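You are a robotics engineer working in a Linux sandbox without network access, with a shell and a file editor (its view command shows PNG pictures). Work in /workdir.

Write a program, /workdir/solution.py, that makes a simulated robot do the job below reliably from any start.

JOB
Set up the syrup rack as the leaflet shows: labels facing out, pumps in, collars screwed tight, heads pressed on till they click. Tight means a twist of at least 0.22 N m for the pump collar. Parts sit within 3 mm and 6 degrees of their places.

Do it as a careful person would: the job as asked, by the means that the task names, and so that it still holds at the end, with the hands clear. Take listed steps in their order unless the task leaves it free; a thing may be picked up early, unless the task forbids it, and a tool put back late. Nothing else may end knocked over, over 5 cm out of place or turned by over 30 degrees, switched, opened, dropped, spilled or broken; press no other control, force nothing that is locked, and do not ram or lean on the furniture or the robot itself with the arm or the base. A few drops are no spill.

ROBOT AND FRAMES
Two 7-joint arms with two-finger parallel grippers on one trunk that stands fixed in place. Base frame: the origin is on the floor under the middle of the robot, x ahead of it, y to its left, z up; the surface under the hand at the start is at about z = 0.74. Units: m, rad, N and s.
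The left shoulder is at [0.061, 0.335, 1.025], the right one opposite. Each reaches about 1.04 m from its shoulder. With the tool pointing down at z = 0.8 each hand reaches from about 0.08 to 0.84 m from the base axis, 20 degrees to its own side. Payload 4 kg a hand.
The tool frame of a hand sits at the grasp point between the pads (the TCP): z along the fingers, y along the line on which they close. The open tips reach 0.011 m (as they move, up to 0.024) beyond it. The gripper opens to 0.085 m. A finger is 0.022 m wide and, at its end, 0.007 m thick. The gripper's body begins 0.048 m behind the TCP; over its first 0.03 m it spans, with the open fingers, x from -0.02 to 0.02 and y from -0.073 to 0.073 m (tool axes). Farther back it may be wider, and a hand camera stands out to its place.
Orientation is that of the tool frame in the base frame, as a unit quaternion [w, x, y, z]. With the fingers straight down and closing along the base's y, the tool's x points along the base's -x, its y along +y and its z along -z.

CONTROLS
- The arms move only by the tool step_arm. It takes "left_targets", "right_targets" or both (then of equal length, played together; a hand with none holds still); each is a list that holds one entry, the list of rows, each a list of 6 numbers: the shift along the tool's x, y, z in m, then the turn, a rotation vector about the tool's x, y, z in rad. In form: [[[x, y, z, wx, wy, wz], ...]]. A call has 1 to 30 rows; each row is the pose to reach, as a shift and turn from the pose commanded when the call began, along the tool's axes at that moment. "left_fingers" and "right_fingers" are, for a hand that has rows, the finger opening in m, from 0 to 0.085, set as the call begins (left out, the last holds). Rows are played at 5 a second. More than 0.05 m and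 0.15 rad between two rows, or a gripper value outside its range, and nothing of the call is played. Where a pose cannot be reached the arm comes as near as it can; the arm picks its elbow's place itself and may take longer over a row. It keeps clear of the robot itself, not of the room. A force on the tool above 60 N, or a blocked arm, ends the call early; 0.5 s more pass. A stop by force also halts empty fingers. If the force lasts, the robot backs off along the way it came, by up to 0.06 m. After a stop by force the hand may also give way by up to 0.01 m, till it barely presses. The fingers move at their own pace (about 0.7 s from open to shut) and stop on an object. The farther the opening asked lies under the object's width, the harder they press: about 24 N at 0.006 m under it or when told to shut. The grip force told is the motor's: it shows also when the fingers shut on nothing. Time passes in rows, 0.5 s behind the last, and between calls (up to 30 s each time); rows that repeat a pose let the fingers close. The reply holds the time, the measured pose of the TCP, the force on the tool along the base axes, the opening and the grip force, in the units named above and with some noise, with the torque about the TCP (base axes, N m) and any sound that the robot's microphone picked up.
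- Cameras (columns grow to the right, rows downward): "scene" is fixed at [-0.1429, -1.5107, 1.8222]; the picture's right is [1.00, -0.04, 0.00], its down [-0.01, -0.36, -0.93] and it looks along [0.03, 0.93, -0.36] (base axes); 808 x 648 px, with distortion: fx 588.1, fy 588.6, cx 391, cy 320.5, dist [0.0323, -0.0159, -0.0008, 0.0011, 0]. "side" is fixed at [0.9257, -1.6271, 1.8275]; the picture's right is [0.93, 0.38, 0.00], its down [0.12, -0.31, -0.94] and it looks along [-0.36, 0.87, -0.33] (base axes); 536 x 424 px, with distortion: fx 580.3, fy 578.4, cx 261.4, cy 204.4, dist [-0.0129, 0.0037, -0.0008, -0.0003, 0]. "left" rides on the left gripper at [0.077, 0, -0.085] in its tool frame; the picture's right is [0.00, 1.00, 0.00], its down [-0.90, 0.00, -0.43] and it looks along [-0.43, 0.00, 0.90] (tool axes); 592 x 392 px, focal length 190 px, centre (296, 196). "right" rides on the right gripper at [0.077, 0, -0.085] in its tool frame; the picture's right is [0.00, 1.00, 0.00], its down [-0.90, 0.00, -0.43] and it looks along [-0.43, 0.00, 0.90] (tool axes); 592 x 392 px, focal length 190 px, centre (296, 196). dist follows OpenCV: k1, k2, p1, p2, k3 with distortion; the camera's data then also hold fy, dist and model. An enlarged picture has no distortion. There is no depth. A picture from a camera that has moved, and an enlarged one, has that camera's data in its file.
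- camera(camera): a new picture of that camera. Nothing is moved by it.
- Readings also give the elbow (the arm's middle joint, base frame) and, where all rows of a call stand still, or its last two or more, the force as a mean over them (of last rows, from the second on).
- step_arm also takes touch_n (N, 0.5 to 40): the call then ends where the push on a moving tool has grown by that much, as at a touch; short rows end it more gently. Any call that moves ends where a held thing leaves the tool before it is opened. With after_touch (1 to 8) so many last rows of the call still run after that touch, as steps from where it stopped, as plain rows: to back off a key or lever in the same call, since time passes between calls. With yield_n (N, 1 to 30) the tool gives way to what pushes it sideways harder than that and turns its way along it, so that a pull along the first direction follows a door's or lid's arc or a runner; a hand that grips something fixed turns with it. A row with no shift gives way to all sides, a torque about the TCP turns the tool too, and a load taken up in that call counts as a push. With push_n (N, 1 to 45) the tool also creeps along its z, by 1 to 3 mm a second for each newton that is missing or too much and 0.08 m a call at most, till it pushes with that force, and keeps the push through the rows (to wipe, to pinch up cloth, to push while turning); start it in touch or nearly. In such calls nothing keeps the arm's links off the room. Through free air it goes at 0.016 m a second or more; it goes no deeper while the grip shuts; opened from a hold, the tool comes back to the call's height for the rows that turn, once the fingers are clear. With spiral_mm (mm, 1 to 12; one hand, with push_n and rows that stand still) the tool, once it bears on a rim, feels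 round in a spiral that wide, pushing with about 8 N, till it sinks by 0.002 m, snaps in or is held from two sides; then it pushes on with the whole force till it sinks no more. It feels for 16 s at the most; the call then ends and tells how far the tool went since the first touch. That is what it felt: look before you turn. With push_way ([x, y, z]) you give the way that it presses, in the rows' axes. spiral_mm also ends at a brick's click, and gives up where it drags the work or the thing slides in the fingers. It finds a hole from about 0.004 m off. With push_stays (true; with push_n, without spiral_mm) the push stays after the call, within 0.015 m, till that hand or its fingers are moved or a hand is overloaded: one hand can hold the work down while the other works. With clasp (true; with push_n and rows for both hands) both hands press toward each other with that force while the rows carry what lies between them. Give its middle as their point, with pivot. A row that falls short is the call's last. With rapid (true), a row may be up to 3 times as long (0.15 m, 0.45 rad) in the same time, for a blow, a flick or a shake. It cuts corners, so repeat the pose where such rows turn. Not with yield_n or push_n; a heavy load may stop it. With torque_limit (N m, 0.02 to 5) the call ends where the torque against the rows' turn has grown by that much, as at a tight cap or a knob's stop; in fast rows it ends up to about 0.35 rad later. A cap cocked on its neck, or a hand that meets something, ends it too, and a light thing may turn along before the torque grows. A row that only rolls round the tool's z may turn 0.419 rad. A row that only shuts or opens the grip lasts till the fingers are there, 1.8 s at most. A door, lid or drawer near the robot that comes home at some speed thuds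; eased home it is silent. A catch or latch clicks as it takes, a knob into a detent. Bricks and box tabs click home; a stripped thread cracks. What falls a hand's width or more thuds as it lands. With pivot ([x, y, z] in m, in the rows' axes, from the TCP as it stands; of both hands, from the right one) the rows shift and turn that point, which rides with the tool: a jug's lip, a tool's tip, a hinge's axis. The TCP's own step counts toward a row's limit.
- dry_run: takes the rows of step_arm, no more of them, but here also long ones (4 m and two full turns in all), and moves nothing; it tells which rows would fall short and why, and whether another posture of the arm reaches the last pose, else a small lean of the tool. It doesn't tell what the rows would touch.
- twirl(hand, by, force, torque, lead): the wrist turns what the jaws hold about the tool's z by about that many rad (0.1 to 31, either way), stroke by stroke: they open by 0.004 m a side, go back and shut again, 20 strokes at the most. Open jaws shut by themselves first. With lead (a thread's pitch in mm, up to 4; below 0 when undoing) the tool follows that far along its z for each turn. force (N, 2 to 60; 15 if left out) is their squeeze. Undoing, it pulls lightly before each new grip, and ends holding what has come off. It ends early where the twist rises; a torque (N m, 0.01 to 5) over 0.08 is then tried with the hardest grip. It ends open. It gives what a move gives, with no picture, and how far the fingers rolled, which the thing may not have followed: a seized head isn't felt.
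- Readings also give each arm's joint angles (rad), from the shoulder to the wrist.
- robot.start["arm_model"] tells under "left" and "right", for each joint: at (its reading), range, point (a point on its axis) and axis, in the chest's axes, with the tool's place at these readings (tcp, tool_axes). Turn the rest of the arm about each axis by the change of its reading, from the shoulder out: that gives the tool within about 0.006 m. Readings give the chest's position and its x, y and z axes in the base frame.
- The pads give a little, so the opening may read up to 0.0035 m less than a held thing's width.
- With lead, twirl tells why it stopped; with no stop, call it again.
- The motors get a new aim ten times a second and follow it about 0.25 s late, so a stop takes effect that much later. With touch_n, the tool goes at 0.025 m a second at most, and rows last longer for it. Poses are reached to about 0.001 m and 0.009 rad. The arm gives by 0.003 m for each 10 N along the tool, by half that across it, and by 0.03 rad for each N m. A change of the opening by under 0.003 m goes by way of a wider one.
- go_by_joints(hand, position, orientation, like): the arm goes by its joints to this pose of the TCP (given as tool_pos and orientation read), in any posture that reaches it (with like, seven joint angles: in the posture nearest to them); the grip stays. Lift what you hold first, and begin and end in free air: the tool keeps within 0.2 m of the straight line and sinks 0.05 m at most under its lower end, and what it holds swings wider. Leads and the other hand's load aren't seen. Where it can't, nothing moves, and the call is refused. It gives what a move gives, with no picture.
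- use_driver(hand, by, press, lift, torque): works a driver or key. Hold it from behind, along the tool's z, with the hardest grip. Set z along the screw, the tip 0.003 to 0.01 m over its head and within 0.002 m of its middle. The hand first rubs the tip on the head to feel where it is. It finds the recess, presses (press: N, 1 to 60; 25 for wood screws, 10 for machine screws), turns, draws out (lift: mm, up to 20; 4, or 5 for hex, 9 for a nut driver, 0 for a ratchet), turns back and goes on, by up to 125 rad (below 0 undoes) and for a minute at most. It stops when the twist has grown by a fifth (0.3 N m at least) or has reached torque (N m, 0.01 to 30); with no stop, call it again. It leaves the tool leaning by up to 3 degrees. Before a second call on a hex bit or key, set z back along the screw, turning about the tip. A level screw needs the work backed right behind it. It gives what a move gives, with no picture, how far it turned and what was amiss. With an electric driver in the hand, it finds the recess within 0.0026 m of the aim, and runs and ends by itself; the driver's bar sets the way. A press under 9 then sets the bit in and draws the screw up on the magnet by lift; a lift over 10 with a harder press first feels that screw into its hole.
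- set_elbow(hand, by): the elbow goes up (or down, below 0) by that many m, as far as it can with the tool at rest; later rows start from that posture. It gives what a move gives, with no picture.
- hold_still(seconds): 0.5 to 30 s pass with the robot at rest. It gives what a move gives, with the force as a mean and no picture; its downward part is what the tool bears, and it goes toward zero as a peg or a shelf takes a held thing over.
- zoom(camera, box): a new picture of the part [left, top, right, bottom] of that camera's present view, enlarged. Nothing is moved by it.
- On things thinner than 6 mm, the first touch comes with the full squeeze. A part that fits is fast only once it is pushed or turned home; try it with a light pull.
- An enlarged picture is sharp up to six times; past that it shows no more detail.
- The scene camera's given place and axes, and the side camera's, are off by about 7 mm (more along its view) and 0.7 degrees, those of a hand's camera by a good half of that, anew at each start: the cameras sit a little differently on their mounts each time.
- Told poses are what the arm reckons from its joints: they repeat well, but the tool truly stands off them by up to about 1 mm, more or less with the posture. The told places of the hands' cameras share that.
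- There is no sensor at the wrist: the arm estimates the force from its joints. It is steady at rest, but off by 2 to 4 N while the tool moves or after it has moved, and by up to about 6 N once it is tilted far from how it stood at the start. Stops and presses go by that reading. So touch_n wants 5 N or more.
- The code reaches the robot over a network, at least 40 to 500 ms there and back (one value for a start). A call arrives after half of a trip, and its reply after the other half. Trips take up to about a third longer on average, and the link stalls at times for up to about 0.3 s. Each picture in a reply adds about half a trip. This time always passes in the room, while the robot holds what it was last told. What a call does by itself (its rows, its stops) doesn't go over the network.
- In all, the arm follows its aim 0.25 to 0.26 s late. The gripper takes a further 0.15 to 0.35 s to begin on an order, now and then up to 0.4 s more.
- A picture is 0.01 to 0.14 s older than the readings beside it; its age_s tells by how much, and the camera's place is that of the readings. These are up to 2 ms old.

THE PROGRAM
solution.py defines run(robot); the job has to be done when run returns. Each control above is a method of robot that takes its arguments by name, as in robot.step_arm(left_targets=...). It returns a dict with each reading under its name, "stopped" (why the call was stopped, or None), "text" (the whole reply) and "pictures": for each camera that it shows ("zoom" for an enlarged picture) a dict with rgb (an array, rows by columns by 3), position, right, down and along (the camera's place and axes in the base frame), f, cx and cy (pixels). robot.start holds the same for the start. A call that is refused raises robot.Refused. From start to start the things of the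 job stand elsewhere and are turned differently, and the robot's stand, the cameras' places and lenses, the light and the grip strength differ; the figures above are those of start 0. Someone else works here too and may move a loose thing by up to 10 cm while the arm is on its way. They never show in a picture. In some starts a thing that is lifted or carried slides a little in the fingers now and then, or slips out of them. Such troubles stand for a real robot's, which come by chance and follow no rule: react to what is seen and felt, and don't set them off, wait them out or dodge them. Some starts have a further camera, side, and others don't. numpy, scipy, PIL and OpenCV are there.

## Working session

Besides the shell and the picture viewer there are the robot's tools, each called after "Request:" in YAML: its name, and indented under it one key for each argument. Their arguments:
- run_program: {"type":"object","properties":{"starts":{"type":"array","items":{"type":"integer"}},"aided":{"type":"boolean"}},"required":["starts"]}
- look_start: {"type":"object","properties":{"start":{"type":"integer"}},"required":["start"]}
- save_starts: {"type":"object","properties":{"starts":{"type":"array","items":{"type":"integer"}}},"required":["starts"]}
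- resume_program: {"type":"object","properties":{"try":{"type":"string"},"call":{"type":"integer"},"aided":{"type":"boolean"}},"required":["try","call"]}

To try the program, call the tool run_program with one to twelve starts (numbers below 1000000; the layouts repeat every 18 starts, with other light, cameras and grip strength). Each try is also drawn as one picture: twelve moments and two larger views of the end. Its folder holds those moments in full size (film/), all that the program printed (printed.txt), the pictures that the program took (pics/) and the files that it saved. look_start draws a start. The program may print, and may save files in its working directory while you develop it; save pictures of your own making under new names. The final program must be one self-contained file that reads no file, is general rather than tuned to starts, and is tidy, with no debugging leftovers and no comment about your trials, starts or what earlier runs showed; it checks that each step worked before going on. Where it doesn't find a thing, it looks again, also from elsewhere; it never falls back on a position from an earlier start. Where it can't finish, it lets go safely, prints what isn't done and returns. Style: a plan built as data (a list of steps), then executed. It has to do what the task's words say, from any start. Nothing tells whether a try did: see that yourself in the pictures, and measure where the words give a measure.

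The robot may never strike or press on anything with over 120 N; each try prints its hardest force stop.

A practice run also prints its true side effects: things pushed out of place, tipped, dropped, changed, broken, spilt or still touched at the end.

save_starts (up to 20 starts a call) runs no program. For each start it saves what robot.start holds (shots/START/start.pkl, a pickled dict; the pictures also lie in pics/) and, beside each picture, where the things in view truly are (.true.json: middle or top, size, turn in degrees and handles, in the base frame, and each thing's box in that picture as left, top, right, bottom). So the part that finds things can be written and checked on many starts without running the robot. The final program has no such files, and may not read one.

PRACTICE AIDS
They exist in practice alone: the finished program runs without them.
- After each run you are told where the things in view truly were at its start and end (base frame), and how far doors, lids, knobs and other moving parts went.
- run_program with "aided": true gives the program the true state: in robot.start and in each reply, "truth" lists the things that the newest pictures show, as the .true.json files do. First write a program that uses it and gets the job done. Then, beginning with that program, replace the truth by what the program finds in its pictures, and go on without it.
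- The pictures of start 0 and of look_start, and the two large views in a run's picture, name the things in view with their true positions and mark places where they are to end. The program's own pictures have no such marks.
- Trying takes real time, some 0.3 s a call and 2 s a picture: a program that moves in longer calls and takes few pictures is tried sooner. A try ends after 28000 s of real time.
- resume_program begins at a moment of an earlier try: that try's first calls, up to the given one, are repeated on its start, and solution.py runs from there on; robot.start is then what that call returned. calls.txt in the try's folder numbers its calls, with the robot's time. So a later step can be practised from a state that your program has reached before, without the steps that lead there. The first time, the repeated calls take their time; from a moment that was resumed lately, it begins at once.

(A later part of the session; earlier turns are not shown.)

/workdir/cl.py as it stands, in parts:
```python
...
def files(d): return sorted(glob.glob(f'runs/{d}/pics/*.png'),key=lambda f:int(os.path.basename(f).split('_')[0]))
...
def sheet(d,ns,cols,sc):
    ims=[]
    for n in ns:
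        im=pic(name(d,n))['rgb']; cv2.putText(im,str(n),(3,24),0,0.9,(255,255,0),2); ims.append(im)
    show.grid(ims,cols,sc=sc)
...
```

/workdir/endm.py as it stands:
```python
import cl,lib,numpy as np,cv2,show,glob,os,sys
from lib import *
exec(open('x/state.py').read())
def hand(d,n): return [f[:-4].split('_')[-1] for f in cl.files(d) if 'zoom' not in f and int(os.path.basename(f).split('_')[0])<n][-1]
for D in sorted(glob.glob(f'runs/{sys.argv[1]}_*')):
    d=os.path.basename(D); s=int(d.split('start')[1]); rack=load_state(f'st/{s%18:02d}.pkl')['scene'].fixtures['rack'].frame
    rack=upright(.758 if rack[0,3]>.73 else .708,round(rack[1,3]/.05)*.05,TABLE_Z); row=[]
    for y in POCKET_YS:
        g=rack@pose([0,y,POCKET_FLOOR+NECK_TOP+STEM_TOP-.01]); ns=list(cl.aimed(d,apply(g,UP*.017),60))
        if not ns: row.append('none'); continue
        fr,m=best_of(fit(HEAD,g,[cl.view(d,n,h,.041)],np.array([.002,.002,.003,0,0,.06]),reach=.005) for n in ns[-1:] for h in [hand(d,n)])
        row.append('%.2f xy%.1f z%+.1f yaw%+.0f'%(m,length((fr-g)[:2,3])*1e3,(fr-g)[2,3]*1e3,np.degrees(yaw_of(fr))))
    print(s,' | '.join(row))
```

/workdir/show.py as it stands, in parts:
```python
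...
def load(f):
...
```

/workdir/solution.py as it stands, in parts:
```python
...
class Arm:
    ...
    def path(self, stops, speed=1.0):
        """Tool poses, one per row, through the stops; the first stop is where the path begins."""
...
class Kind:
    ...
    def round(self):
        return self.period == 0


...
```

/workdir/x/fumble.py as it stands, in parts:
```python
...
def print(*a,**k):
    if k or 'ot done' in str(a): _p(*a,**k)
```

Request:
run_program:
  starts: [227,228,229,230,231,232,233,235,237,239]

```text
start 227: the program ran to its end; ended at 1011 s after 640 calls; force stops 0; side effects: none; picture: runs/034_start227/film.png
truly, at the start (base frame, m): caramel bottle middle [0.59, 0.319, 0.806], turned -48.0 degrees; pump stem middle [0.61, -0.165, 0.83], turned -90.0 degrees; caramel tag middle [0.485, 0.091, 0.763], turned -90.0 degrees; banana bottle middle [0.6, 0.528, 0.806], turned 35.0 degrees; pump stem middle [0.61, -0.225, 0.83], turned -90.0 degrees; banana tag middle [0.485, 0.247, 0.763], turned -90.0 degrees; cherry bottle middle [0.714, 0.421, 0.806], turned -15.0 degrees; pump stem middle [0.68, -0.165, 0.83], turned -90.0 degrees; cherry tag middle [0.485, 0.013, 0.763], turned -90.0 degrees; mint bottle middle [0.602, 0.414, 0.806], turned -109.0 degrees; pump stem middle [0.68, -0.225, 0.83], turned -90.0 degrees; mint tag middle [0.485, 0.169, 0.763], turned -90.0 degrees; pump collar middle [0.38, 0.23, 0.749], turned -89.0 degrees; pump head middle [0.394, 0.144, 0.752], turned 93.0 degrees; pump collar middle [0.557, 0.037, 0.749], turned -169.0 degrees; pump head middle [0.377, -0.036, 0.752], turned 23.0 degrees
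truly, at the end (base frame, m): caramel bottle middle [0.708, 0.235, 0.812], turned -91.0 degrees; pump stem middle [0.708, 0.145, 0.841], turned -77.0 degrees; caramel tag middle [0.648, 0.235, 0.781], turned -90.0 degrees; banana bottle middle [0.708, 0.145, 0.812], turned -91.0 degrees; pump stem middle [0.709, -0.035, 0.841], turned -93.0 degrees; banana tag middle [0.648, 0.145, 0.781], turned -90.0 degrees; cherry bottle middle [0.708, 0.055, 0.812], turned -90.0 degrees; pump stem middle [0.707, 0.235, 0.841], turned -82.0 degrees; cherry tag middle [0.648, 0.056, 0.781], turned -90.0 degrees; mint bottle middle [0.708, -0.035, 0.812], turned -90.0 degrees; pump stem middle [0.708, 0.056, 0.841], turned -92.0 degrees; mint tag middle [0.648, -0.035, 0.781], turned -90.0 degrees; pump collar middle [0.708, -0.035, 0.875], turned 169.0 degrees; pump head middle [0.694, -0.035, 0.925], turned -90.0 degrees; pump collar middle [0.708, 0.145, 0.875], turned 161.0 degrees; pump head middle [0.694, 0.056, 0.925], turned -90.0 degrees
collar of the mint syrup: the collar slipped out of the fingers
The rack is set up.

start 228: the program ran to its end; ended at 1015 s after 660 calls; force stops 0; side effects: none; picture: runs/034_start228/film.png
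truly, at the start (base frame, m): caramel bottle middle [0.537, 0.279, 0.806], turned 66.0 degrees; pump stem middle [0.61, -0.215, 0.83], turned -90.0 degrees; caramel tag middle [0.485, 0.041, 0.763], turned -90.0 degrees; banana bottle middle [0.703, 0.329, 0.806], turned -137.0 degrees; pump stem middle [0.61, -0.275, 0.83], turned -90.0 degrees; banana tag middle [0.485, 0.197, 0.763], turned -90.0 degrees; cherry bottle middle [0.486, 0.401, 0.806], turned -153.0 degrees; pump stem middle [0.68, -0.215, 0.83], turned -90.0 degrees; cherry tag middle [0.485, -0.037, 0.763], turned -90.0 degrees; mint bottle middle [0.717, 0.465, 0.806], turned -150.0 degrees; pump stem middle [0.68, -0.275, 0.83], turned -90.0 degrees; mint tag middle [0.485, 0.119, 0.763], turned -90.0 degrees; pump collar middle [0.33, 0.233, 0.749], turned -4.0 degrees; pump head middle [0.429, -0.147, 0.752], turned -60.0 degrees; pump collar middle [0.555, -0.131, 0.749], turned 70.0 degrees; pump head middle [0.525, -0.263, 0.752], turned -116.0 degrees
truly, at the end (base frame, m): caramel bottle middle [0.708, 0.185, 0.812], turned -90.0 degrees; pump stem middle [0.708, 0.185, 0.841], turned -90.0 degrees; caramel tag middle [0.648, 0.185, 0.781], turned -90.0 degrees; banana bottle middle [0.708, 0.095, 0.812], turned -91.0 degrees; pump stem middle [0.708, 0.005, 0.841], turned -91.0 degrees; banana tag middle [0.648, 0.095, 0.781], turned -90.0 degrees; cherry bottle middle [0.708, 0.005, 0.812], turned -90.0 degrees; pump stem middle [0.708, 0.096, 0.841], turned -72.0 degrees; cherry tag middle [0.648, 0.006, 0.781], turned -90.0 degrees; mint bottle middle [0.708, -0.085, 0.812], turned -90.0 degrees; pump stem middle [0.709, -0.085, 0.841], turned -94.0 degrees; mint tag middle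 [0.648, -0.085, 0.781], turned -90.0 degrees; pump collar middle [0.708, -0.085, 0.875], turned -42.0 degrees; pump head middle [0.694, 0.096, 0.925], turned -90.0 degrees; pump collar middle [0.708, 0.185, 0.875], turned 65.0 degrees; pump head middle [0.694, 0.184, 0.925], turned -89.0 degrees
The rack is set up.

start 229: the program ran to its end; ended at 1400 s after 692 calls; force stops 0; side effects: none; picture: runs/034_start229/film.png
truly, at the start (base frame, m): caramel bottle middle [0.514, 0.304, 0.806], turned 74.0 degrees; pump stem middle [0.66, -0.265, 0.83], turned -90.0 degrees; caramel tag middle [0.535, -0.009, 0.763], turned -90.0 degrees; banana bottle middle [0.709, 0.329, 0.806], turned 70.0 degrees; pump stem middle [0.66, -0.325, 0.83], turned -90.0 degrees; banana tag middle [0.535, 0.147, 0.763], turned -90.0 degrees; cherry bottle middle [0.522, 0.433, 0.806], turned 154.0 degrees; pump stem middle [0.73, -0.265, 0.83], turned -90.0 degrees; cherry tag middle [0.535, -0.087, 0.763], turned -90.0 degrees; mint bottle middle [0.611, 0.234, 0.806], turned 81.0 degrees; pump stem middle [0.73, -0.325, 0.83], turned -90.0 degrees; mint tag middle [0.535, 0.069, 0.763], turned -90.0 degrees; pump collar middle [0.619, 0.056, 0.749], turned 167.0 degrees; pump head middle [0.609, -0.03, 0.752], turned 21.0 degrees; pump collar middle [0.842, 0.266, 0.749], turned -40.0 degrees; pump head middle [0.452, -0.075, 0.752], turned -23.0 degrees
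truly, at the end (base frame, m): caramel bottle middle [0.758, 0.135, 0.812], turned -91.0 degrees; pump stem middle [0.757, 0.135, 0.841], turned -82.0 degrees; caramel tag middle [0.698, 0.136, 0.781], turned -90.0 degrees; banana bottle middle [0.758, 0.045, 0.812], turned -90.0 degrees; pump stem middle [0.758, -0.135, 0.841], turned -93.0 degrees; banana tag middle [0.698, 0.046, 0.781], turned -90.0 degrees; cherry bottle middle [0.758, -0.044, 0.812], turned -90.0 degrees; pump stem middle [0.759, -0.044, 0.841], turned -90.0 degrees; cherry tag middle [0.698, -0.045, 0.781], turned -90.0 degrees; mint bottle middle [0.758, -0.134, 0.812], turned -90.0 degrees; pump stem middle [0.758, 0.045, 0.841], turned -93.0 degrees; mint tag middle [0.698, -0.134, 0.781], turned -90.0 degrees; pump collar middle [0.758, -0.134, 0.875], turned 77.0 degrees; pump head middle [0.743, -0.135, 0.925], turned -91.0 degrees; pump collar middle [0.758, 0.135, 0.875], turned -66.0 degrees; pump head middle [0.745, -0.044, 0.925], turned -90.0 degrees
collar of the mint syrup: the collar is not where it was seen
The rack is set up.

start 230: the program ran to its end; ended at 1136 s after 684 calls; force stops 0; side effects: none; picture: runs/034_start230/film.png
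truly, at the start (base frame, m): caramel bottle middle [0.636, 0.383, 0.806], turned -128.0 degrees; pump stem middle [0.66, -0.215, 0.83], turned -90.0 degrees; caramel tag middle [0.535, 0.041, 0.763], turned -90.0 degrees; banana bottle middle [0.598, 0.199, 0.806], turned 121.0 degrees; pump stem middle [0.66, -0.275, 0.83], turned -90.0 degrees; banana tag middle [0.535, 0.197, 0.763], turned -90.0 degrees; cherry bottle middle [0.769, 0.542, 0.806], turned -120.0 degrees; pump stem middle [0.73, -0.215, 0.83], turned -90.0 degrees; cherry tag middle [0.535, -0.037, 0.763], turned -90.0 degrees; mint bottle middle [0.629, 0.108, 0.806], turned -42.0 degrees; pump stem middle [0.73, -0.275, 0.83], turned -90.0 degrees; mint tag middle [0.535, 0.119, 0.763], turned -90.0 degrees; pump collar middle [0.878, 0.33, 0.749], turned -160.0 degrees; pump head middle [0.6, -0.251, 0.752], turned -4.0 degrees; pump collar middle [0.429, 0.1, 0.749], turned 105.0 degrees; pump head middle [0.611, 0.013, 0.752], turned -121.0 degrees
truly, at the end (base frame, m): caramel bottle middle [0.758, 0.185, 0.812], turned -91.0 degrees; pump stem middle [0.758, 0.185, 0.841], turned -91.0 degrees; caramel tag middle [0.698, 0.185, 0.781], turned -90.0 degrees; banana bottle middle [0.758, 0.095, 0.812], turned -90.0 degrees; pump stem middle [0.757, 0.006, 0.841], turned -90.0 degrees; banana tag middle [0.698, 0.096, 0.781], turned -90.0 degrees; cherry bottle middle [0.758, 0.006, 0.812], turned -90.0 degrees; pump stem middle [0.758, 0.095, 0.841], turned -87.0 degrees; cherry tag middle [0.698, 0.005, 0.781], turned -90.0 degrees; mint bottle middle [0.758, -0.085, 0.812], turned -92.0 degrees; pump stem middle [0.759, -0.085, 0.841], turned -95.0 degrees; mint tag middle [0.698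, -0.085, 0.781], turned -90.0 degrees; pump collar middle [0.758, 0.185, 0.875], turned 180.0 degrees; pump head middle [0.745, -0.085, 0.925], turned -90.0 degrees; pump collar middle [0.758, 0.006, 0.875], turned 96.0 degrees; pump head middle [0.744, 0.185, 0.925], turned -90.0 degrees
The rack is set up.

start 231: the program ran to its end; ended at 1115 s after 642 calls; force stops 0; side effects: none; picture: runs/034_start231/film.png
truly, at the start (base frame, m): caramel bottle middle [0.674, 0.333, 0.806], turned 87.0 degrees; pump stem middle [0.61, -0.215, 0.83], turned -90.0 degrees; caramel tag middle [0.485, 0.041, 0.763], turned -90.0 degrees; banana bottle middle [0.58, 0.376, 0.806], turned -29.0 degrees; pump stem middle [0.61, -0.275, 0.83], turned -90.0 degrees; banana tag middle [0.485, 0.197, 0.763], turned -90.0 degrees; cherry bottle middle [0.578, 0.473, 0.806], turned 2.0 degrees; pump stem middle [0.68, -0.215, 0.83], turned -90.0 degrees; cherry tag middle [0.485, -0.037, 0.763], turned -90.0 degrees; mint bottle middle [0.461, 0.458, 0.806], turned -78.0 degrees; pump stem middle [0.68, -0.275, 0.83], turned -90.0 degrees; mint tag middle [0.485, 0.119, 0.763], turned -90.0 degrees; pump collar middle [0.56, 0.166, 0.749], turned 79.0 degrees; pump head middle [0.554, -0.168, 0.752], turned 158.0 degrees; pump collar middle [0.353, 0.205, 0.749], turned 95.0 degrees; pump head middle [0.484, -0.143, 0.752], turned 150.0 degrees
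truly, at the end (base frame, m): caramel bottle middle [0.708, 0.185, 0.812], turned -91.0 degrees; pump stem middle [0.708, 0.186, 0.841], turned -93.0 degrees; caramel tag middle [0.648, 0.185, 0.781], turned -90.0 degrees; banana bottle middle [0.708, 0.095, 0.812], turned -91.0 degrees; pump stem middle [0.708, 0.005, 0.841], turned -92.0 degrees; banana tag middle [0.648, 0.096, 0.781], turned -89.0 degrees; cherry bottle middle [0.708, 0.005, 0.812], turned -91.0 degrees; pump stem middle [0.708, 0.096, 0.841], turned -90.0 degrees; cherry tag middle [0.648, 0.005, 0.781], turned -89.0 degrees; mint bottle middle [0.708, -0.084, 0.812], turned -91.0 degrees; pump stem middle [0.708, -0.084, 0.841], turned -91.0 degrees; mint tag middle [0.648, -0.085, 0.781], turned -90.0 degrees; pump collar middle [0.708, 0.005, 0.875], turned 61.0 degrees; pump head middle [0.694, 0.005, 0.925], turned -90.0 degrees; pump collar middle [0.708, -0.084, 0.875], turned 67.0 degrees; pump head middle [0.694, 0.186, 0.925], turned -90.0 degrees
tag of the caramel syrup: right hand out of reach, approached as far as the arm can
The rack is set up.

start 232: the program ran to its end; ended at 952 s after 632 calls; force stops 0; side effects: none; picture: runs/034_start232/film.png
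truly, at the start (base frame, m): caramel bottle middle [0.456, 0.118, 0.806], turned 114.0 degrees; pump stem middle [0.66, -0.265, 0.83], turned -90.0 degrees; caramel tag middle [0.535, -0.009, 0.763], turned -90.0 degrees; banana bottle middle [0.44, 0.225, 0.806], turned 49.0 degrees; pump stem middle [0.66, -0.325, 0.83], turned -90.0 degrees; banana tag middle [0.535, 0.147, 0.763], turned -90.0 degrees; cherry bottle middle [0.675, 0.35, 0.806], turned 36.0 degrees; pump stem middle [0.73, -0.265, 0.83], turned -90.0 degrees; cherry tag middle [0.535, -0.087, 0.763], turned -90.0 degrees; mint bottle middle [0.846, 0.47, 0.806], turned -80.0 degrees; pump stem middle [0.73, -0.325, 0.83], turned -90.0 degrees; mint tag middle [0.535, 0.069, 0.763], turned -90.0 degrees; pump collar middle [0.701, 0.269, 0.749], turned -24.0 degrees; pump head middle [0.592, 0.217, 0.752], turned 11.0 degrees; pump collar middle [0.616, -0.044, 0.749], turned 128.0 degrees; pump head middle [0.464, -0.165, 0.752], turned 20.0 degrees
truly, at the end (base frame, m): caramel bottle middle [0.758, 0.135, 0.812], turned -91.0 degrees; pump stem middle [0.758, -0.045, 0.841], turned -91.0 degrees; caramel tag middle [0.698, 0.135, 0.781], turned -90.0 degrees; banana bottle middle [0.758, 0.045, 0.812], turned -91.0 degrees; pump stem middle [0.757, -0.136, 0.841], turned -93.0 degrees; banana tag middle [0.698, 0.045, 0.781], turned -90.0 degrees; cherry bottle middle [0.758, -0.045, 0.812], turned -91.0 degrees; pump stem middle [0.758, 0.046, 0.841], turned -93.0 degrees; cherry tag middle [0.698, -0.045, 0.781], turned -90.0 degrees; mint bottle middle [0.758, -0.135, 0.812], turned -91.0 degrees; pump stem middle [0.759, 0.135, 0.841], turned -81.0 degrees; mint tag middle [0.698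, -0.135, 0.781], turned -90.0 degrees; pump collar middle [0.758, 0.135, 0.875], turned -43.0 degrees; pump head middle [0.743, -0.136, 0.925], turned -90.0 degrees; pump collar middle [0.758, 0.045, 0.875], turned 129.0 degrees; pump head middle [0.743, -0.045, 0.925], turned -91.0 degrees
stem of the cherry syrup: the stem slipped out of the fingers
The rack is set up.

start 233: the program ran to its end; ended at 960 s after 593 calls; force stops 0; side effects: none; picture: runs/034_start233/film.png
truly, at the start (base frame, m): caramel bottle middle [0.64, 0.303, 0.806], turned -46.0 degrees; pump stem middle [0.61, -0.215, 0.83], turned -90.0 degrees; caramel tag middle [0.485, 0.041, 0.763], turned -90.0 degrees; banana bottle middle [0.386, 0.405, 0.806], turned -18.0 degrees; pump stem middle [0.61, -0.275, 0.83], turned -90.0 degrees; banana tag middle [0.485, 0.197, 0.763], turned -90.0 degrees; cherry bottle middle [0.805, 0.383, 0.806], turned -167.0 degrees; pump stem middle [0.68, -0.215, 0.83], turned -90.0 degrees; cherry tag middle [0.485, -0.037, 0.763], turned -90.0 degrees; mint bottle middle [0.483, 0.461, 0.806], turned -76.0 degrees; pump stem middle [0.68, -0.275, 0.83], turned -90.0 degrees; mint tag middle [0.485, 0.119, 0.763], turned -90.0 degrees; pump collar middle [0.566, 0.204, 0.749], turned -116.0 degrees; pump head middle [0.494, -0.353, 0.752], turned -91.0 degrees; pump collar middle [0.402, -0.028, 0.749], turned -104.0 degrees; pump head middle [0.56, -0.051, 0.752], turned 13.0 degrees
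truly, at the end (base frame, m): caramel bottle middle [0.708, 0.185, 0.812], turned -90.0 degrees; pump stem middle [0.708, 0.185, 0.841], turned -91.0 degrees; caramel tag middle [0.648, 0.185, 0.781], turned -90.0 degrees; banana bottle middle [0.708, 0.095, 0.812], turned -91.0 degrees; pump stem middle [0.708, 0.005, 0.841], turned -92.0 degrees; banana tag middle [0.648, 0.095, 0.781], turned -90.0 degrees; cherry bottle middle [0.708, 0.005, 0.812], turned -90.0 degrees; pump stem middle [0.708, 0.094, 0.841], turned -81.0 degrees; cherry tag middle [0.648, 0.006, 0.781], turned -90.0 degrees; mint bottle middle [0.708, -0.085, 0.812], turned -90.0 degrees; pump stem middle [0.708, -0.085, 0.841], turned -96.0 degrees; mint tag middle [0.648, -0.084, 0.781], turned -90.0 degrees; pump collar middle [0.708, 0.095, 0.875], turned -130.0 degrees; pump head middle [0.694, 0.095, 0.925], turned -90.0 degrees; pump collar middle [0.708, -0.085, 0.875], turned -125.0 degrees; pump head middle [0.693, -0.085, 0.925], turned -90.0 degrees
The rack is set up.

start 235: the program ran to its end; ended at 1075 s after 611 calls; force stops 0; side effects: none; picture: runs/034_start235/film.png
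truly, at the start (base frame, m): caramel bottle middle [0.698, 0.345, 0.806], turned 13.0 degrees; pump stem middle [0.66, -0.215, 0.83], turned -90.0 degrees; caramel tag middle [0.535, 0.041, 0.763], turned -90.0 degrees; banana bottle middle [0.553, 0.454, 0.806], turned -39.0 degrees; pump stem middle [0.66, -0.275, 0.83], turned -90.0 degrees; banana tag middle [0.535, 0.197, 0.763], turned -90.0 degrees; cherry bottle middle [0.695, 0.442, 0.806], turned -47.0 degrees; pump stem middle [0.73, -0.215, 0.83], turned -90.0 degrees; cherry tag middle [0.535, -0.037, 0.763], turned -90.0 degrees; mint bottle middle [0.444, 0.083, 0.806], turned -165.0 degrees; pump stem middle [0.73, -0.275, 0.83], turned -90.0 degrees; mint tag middle [0.535, 0.119, 0.763], turned -90.0 degrees; pump collar middle [0.58, 0.28, 0.749], turned 102.0 degrees; pump head middle [0.598, 0.149, 0.752], turned -179.0 degrees; pump collar middle [0.592, -0.092, 0.749], turned 173.0 degrees; pump head middle [0.843, -0.291, 0.752], turned 154.0 degrees
truly, at the end (base frame, m): caramel bottle middle [0.758, 0.186, 0.812], turned -90.0 degrees; pump stem middle [0.758, 0.186, 0.841], turned -91.0 degrees; caramel tag middle [0.698, 0.185, 0.781], turned -90.0 degrees; banana bottle middle [0.758, 0.095, 0.812], turned -91.0 degrees; pump stem middle [0.757, 0.006, 0.841], turned -92.0 degrees; banana tag middle [0.698, 0.095, 0.781], turned -90.0 degrees; cherry bottle middle [0.758, 0.005, 0.812], turned -90.0 degrees; pump stem middle [0.758, 0.095, 0.841], turned -75.0 degrees; cherry tag middle [0.698, 0.005, 0.781], turned -90.0 degrees; mint bottle middle [0.758, -0.085, 0.812], turned -90.0 degrees; pump stem middle [0.759, -0.086, 0.841], turned -92.0 degrees; mint tag middle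 [0.698, -0.085, 0.781], turned -90.0 degrees; pump collar middle [0.758, 0.005, 0.875], turned 72.0 degrees; pump head middle [0.743, 0.006, 0.925], turned -90.0 degrees; pump collar middle [0.758, 0.095, 0.875], turned 150.0 degrees; pump head middle [0.743, 0.186, 0.925], turned -91.0 degrees
The rack is set up.

start 237: the program ran to its end; ended at 1340 s after 732 calls; force stops 0; side effects: none; picture: runs/034_start237/film.png
truly, at the start (base frame, m): caramel bottle middle [0.598, 0.271, 0.806], turned -148.0 degrees; pump stem middle [0.66, -0.215, 0.83], turned -90.0 degrees; caramel tag middle [0.535, 0.041, 0.763], turned -90.0 degrees; banana bottle middle [0.954, 0.352, 0.806], turned -61.0 degrees; pump stem middle [0.66, -0.275, 0.83], turned -90.0 degrees; banana tag middle [0.535, 0.197, 0.763], turned -90.0 degrees; cherry bottle middle [0.717, 0.461, 0.806], turned 126.0 degrees; pump stem middle [0.73, -0.215, 0.83], turned -90.0 degrees; cherry tag middle [0.535, -0.037, 0.763], turned -90.0 degrees; mint bottle middle [0.649, 0.162, 0.806], turned -111.0 degrees; pump stem middle [0.73, -0.275, 0.83], turned -90.0 degrees; mint tag middle [0.535, 0.119, 0.763], turned -90.0 degrees; pump collar middle [0.747, 0.307, 0.749], turned 130.0 degrees; pump head middle [0.566, -0.284, 0.752], turned 81.0 degrees; pump collar middle [0.586, 0.384, 0.749], turned 126.0 degrees; pump head middle [0.445, 0.002, 0.752], turned 176.0 degrees
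truly, at the end (base frame, m): caramel bottle middle [0.758, 0.185, 0.812], turned -91.0 degrees; pump stem middle [0.758, 0.186, 0.841], turned -92.0 degrees; caramel tag middle [0.698, 0.185, 0.781], turned -90.0 degrees; banana bottle middle [0.758, 0.095, 0.812], turned -91.0 degrees; pump stem middle [0.757, 0.006, 0.841], turned -92.0 degrees; banana tag middle [0.698, 0.095, 0.781], turned -90.0 degrees; cherry bottle middle [0.758, 0.005, 0.812], turned -91.0 degrees; pump stem middle [0.757, 0.096, 0.841], turned -82.0 degrees; cherry tag middle [0.698, 0.005, 0.781], turned -90.0 degrees; mint bottle middle [0.757, -0.085, 0.812], turned -90.0 degrees; pump stem middle [0.758, -0.084, 0.841], turned -90.0 degrees; mint tag middle [0.698, -0.085, 0.781], turned -90.0 degrees; pump head middle [0.566, -0.284, 0.752], turned 81.0 degrees; pump collar middle [0.758, 0.005, 0.875], turned 65.0 degrees; pump head middle [0.743, 0.006, 0.925], turned -91.0 degrees; pump collar middle [0.758, 0.185, 0.875], turned -159.0 degrees
head of the caramel syrup: the head is askew
head of the caramel syrup: the head is askew
collar of the caramel syrup: the collar slipped out of the fingers
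Not done: collar of the mint syrup, head of the mint syrup

start 239: the program ran to its end; ended at 1115 s after 646 calls; force stops 0; side effects: none; picture: runs/034_start239/film.png
truly, at the start (base frame, m): caramel bottle middle [0.683, 0.403, 0.806], turned 43.0 degrees; pump stem middle [0.61, -0.215, 0.83], turned -90.0 degrees; caramel tag middle [0.485, 0.041, 0.763], turned -90.0 degrees; banana bottle middle [0.462, 0.46, 0.806], turned -47.0 degrees; pump stem middle [0.61, -0.275, 0.83], turned -90.0 degrees; banana tag middle [0.485, 0.197, 0.763], turned -90.0 degrees; cherry bottle middle [0.508, 0.36, 0.806], turned 27.0 degrees; pump stem middle [0.68, -0.215, 0.83], turned -90.0 degrees; cherry tag middle [0.485, -0.037, 0.763], turned -90.0 degrees; mint bottle middle [0.754, 0.314, 0.806], turned -25.0 degrees; pump stem middle [0.68, -0.275, 0.83], turned -90.0 degrees; mint tag middle [0.485, 0.119, 0.763], turned -90.0 degrees; pump collar middle [0.409, 0.187, 0.749], turned 81.0 degrees; pump head middle [0.564, 0.025, 0.752], turned 178.0 degrees; pump collar middle [0.537, 0.12, 0.749], turned -157.0 degrees; pump head middle [0.427, 0.117, 0.752], turned -7.0 degrees
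truly, at the end (base frame, m): caramel bottle middle [0.708, 0.186, 0.812], turned -90.0 degrees; pump stem middle [0.708, 0.186, 0.841], turned -90.0 degrees; caramel tag middle [0.648, 0.186, 0.781], turned -90.0 degrees; banana bottle middle [0.708, 0.095, 0.812], turned -91.0 degrees; pump stem middle [0.708, -0.084, 0.841], turned -81.0 degrees; banana tag middle [0.648, 0.096, 0.781], turned -90.0 degrees; cherry bottle middle [0.708, 0.005, 0.812], turned -91.0 degrees; pump stem middle [0.708, 0.005, 0.841], turned -92.0 degrees; cherry tag middle [0.648, 0.005, 0.781], turned -90.0 degrees; mint bottle middle [0.708, -0.085, 0.812], turned -91.0 degrees; pump stem middle [0.707, 0.095, 0.841], turned -94.0 degrees; mint tag middle [0.648, -0.085, 0.781], turned -90.0 degrees; pump collar middle [0.708, 0.005, 0.875], turned 22.0 degrees; pump head middle [0.694, 0.186, 0.926], turned -90.0 degrees; pump collar middle [0.708, -0.085, 0.875], turned -175.0 degrees; pump head middle [0.694, 0.004, 0.925], turned -90.0 degrees
The rack is set up.
```

```bash
cd /workdir && cp solution.py sol_034.py && cmp solution.py runs/034_start239/solution.py && echo same; timeout 120 python3 endm.py 034 2>&1 | tail -12; timeout 60 python3 - <<'E'
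import cl,json,numpy as np,os
d='034_start237'
ov=[]
for f in cl.files(d):
    if 'zoom' in f or 'scene' in f or 'side' in f: continue
    p=json.load(open(f[:-4]+'.json'))
    if p['position'][2]>1.15: ov.append((int(os.path.basename(f).split('_')[0]),np.round(p['position'][:2],2).tolist()))
print(ov)
cl.sheet(d,[n for n,_ in ov[-10:]][:9],3,0.85)
E
```

```text
same
227 0.95 xy1.5 z-0.5 yaw+1 | 0.96 xy0.1 z-0.1 yaw-0 | 0.98 xy0.7 z-1.3 yaw-0 | 0.97 xy1.8 z-1.1 yaw-1
228 0.95 xy0.8 z-1.5 yaw+0 | 0.96 xy1.4 z-1.2 yaw-0 | 0.95 xy1.4 z-0.9 yaw+1 | 0.95 xy2.3 z-1.6 yaw-0
229 0.95 xy2.4 z-0.7 yaw+0 | 0.94 xy1.8 z-0.5 yaw+0 | 0.98 xy2.3 z-0.2 yaw-1 | 0.95 xy1.9 z-0.4 yaw-0
230 0.97 xy1.4 z-0.6 yaw+0 | 0.94 xy0.6 z-0.9 yaw+0 | 0.94 xy2.0 z-0.5 yaw-1 | 0.97 xy1.0 z-1.5 yaw+0
231 0.95 xy0.1 z-0.1 yaw+0 | 0.92 xy1.0 z-1.3 yaw-0 | 0.96 xy0.8 z-0.1 yaw+0 | 0.93 xy1.3 z-1.4 yaw-0
232 0.95 xy1.2 z-0.7 yaw+0 | 0.97 xy1.4 z-1.0 yaw+0 | 0.97 xy0.6 z-0.7 yaw-1 | 0.94 xy0.7 z-0.3 yaw-0
233 0.97 xy0.5 z-0.2 yaw+0 | 0.95 xy0.6 z-0.3 yaw+0 | 0.96 xy0.9 z-0.5 yaw+0 | 0.93 xy0.2 z-1.1 yaw-0
235 0.95 xy2.3 z-0.6 yaw-1 | 0.93 xy1.5 z-0.6 yaw-0 | 0.95 xy2.2 z-0.8 yaw-0 | 0.96 xy0.9 z+0.1 yaw-0
237 0.96 xy1.6 z-4.4 yaw-1 | 0.97 xy2.3 z-4.3 yaw+0 | 0.96 xy2.1 z-4.5 yaw-1 | 0.22 xy4.6 z+1.5 yaw+7
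239 0.96 xy1.5 z-0.9 yaw+1 | 0.95 xy1.0 z-0.4 yaw-0 | 0.97 xy0.8 z-0.6 yaw+0 | 0.95 xy1.4 z-0.4 yaw+1
[(0, [0.38, 0.29]), (0, [0.36, -0.14]), (5, [0.61, 0.2]), (6, [0.61, -0.2]), (7, [0.61, -0.2]), (21, [0.61, 0.2]), (35, [0.74, 0.41]), (43, [0.45, 0.31]), (290, [0.66, 0.18]), (293, [0.45, -0.08]), (297, [0.82, -0.24]), (300, [0.59, -0.25]), (303, [0.64, 0.08]), (305, [0.85, 0.35]), (307, [0.58, 0.52]), (309, [0.38, 0.09]), (313, [0.87, -0.21]), (316, [0.74, 0.41]), (318, [0.45, 0.31]), (587, [0.45, -0.08]), (592, [0.81, -0.24]), (594, [0.58, -0.25]), (597, [0.64, 0.08]), (599, [0.85, 0.35]), (601, [0.58, 0.52]), (603, [0.38, 0.09]), (606, [0.87, -0.21]), (609, [0.75, 0.41]), (611, [0.46, 0.31]), (614, [0.45, -0.08]), (619, [0.81, -0.24]), (621, [0.58, -0.25]), (624, [0.64, 0.08]), (626, [0.85, 0.35]), (628, [0.58, 0.52]), (630, [0.38, 0.08]), (633, [0.87, -0.21]), (636, [0.75, 0.41]), (639, [0.46, 0.31]), (642, [0.45, -0.08]), (647, [0.82, -0.24])]
```

View /workdir/v/a.png

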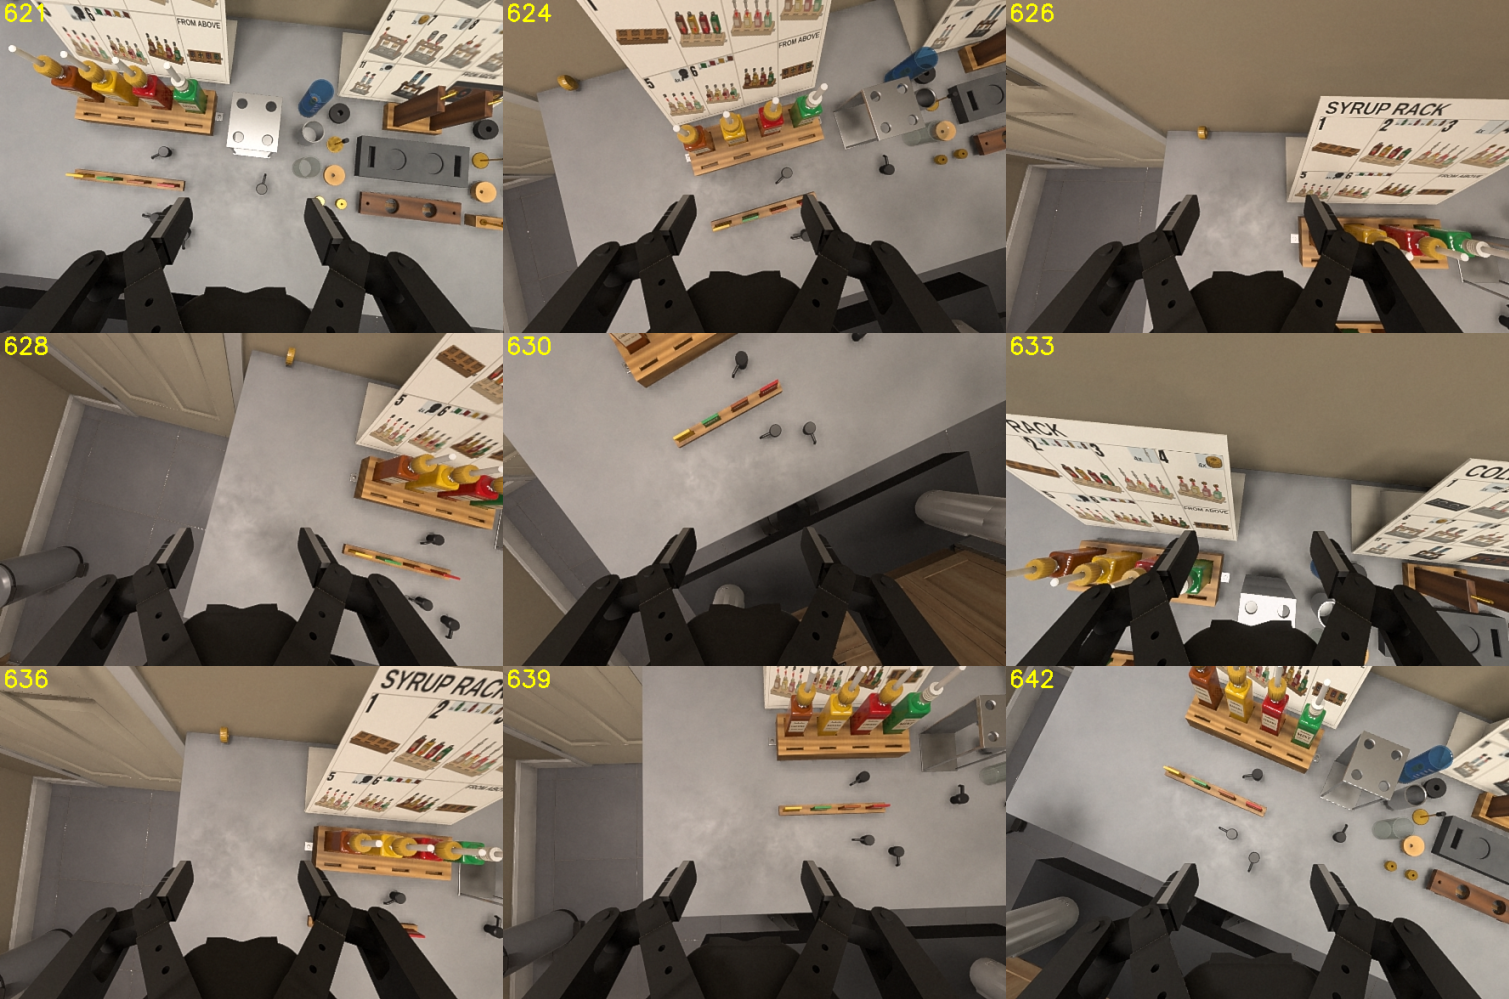

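View /workdir/runs/034_start237/film.png

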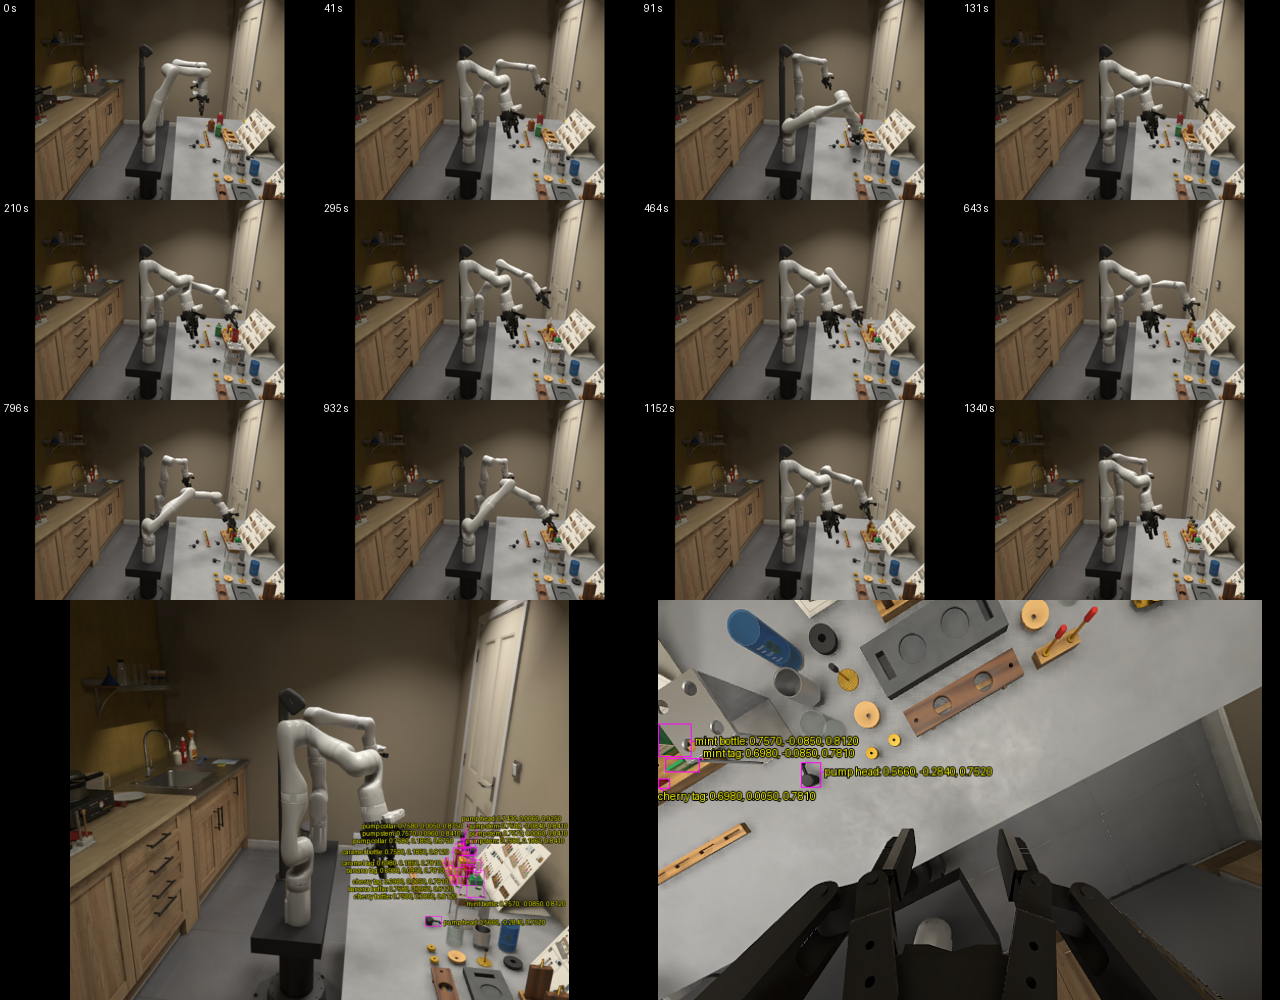

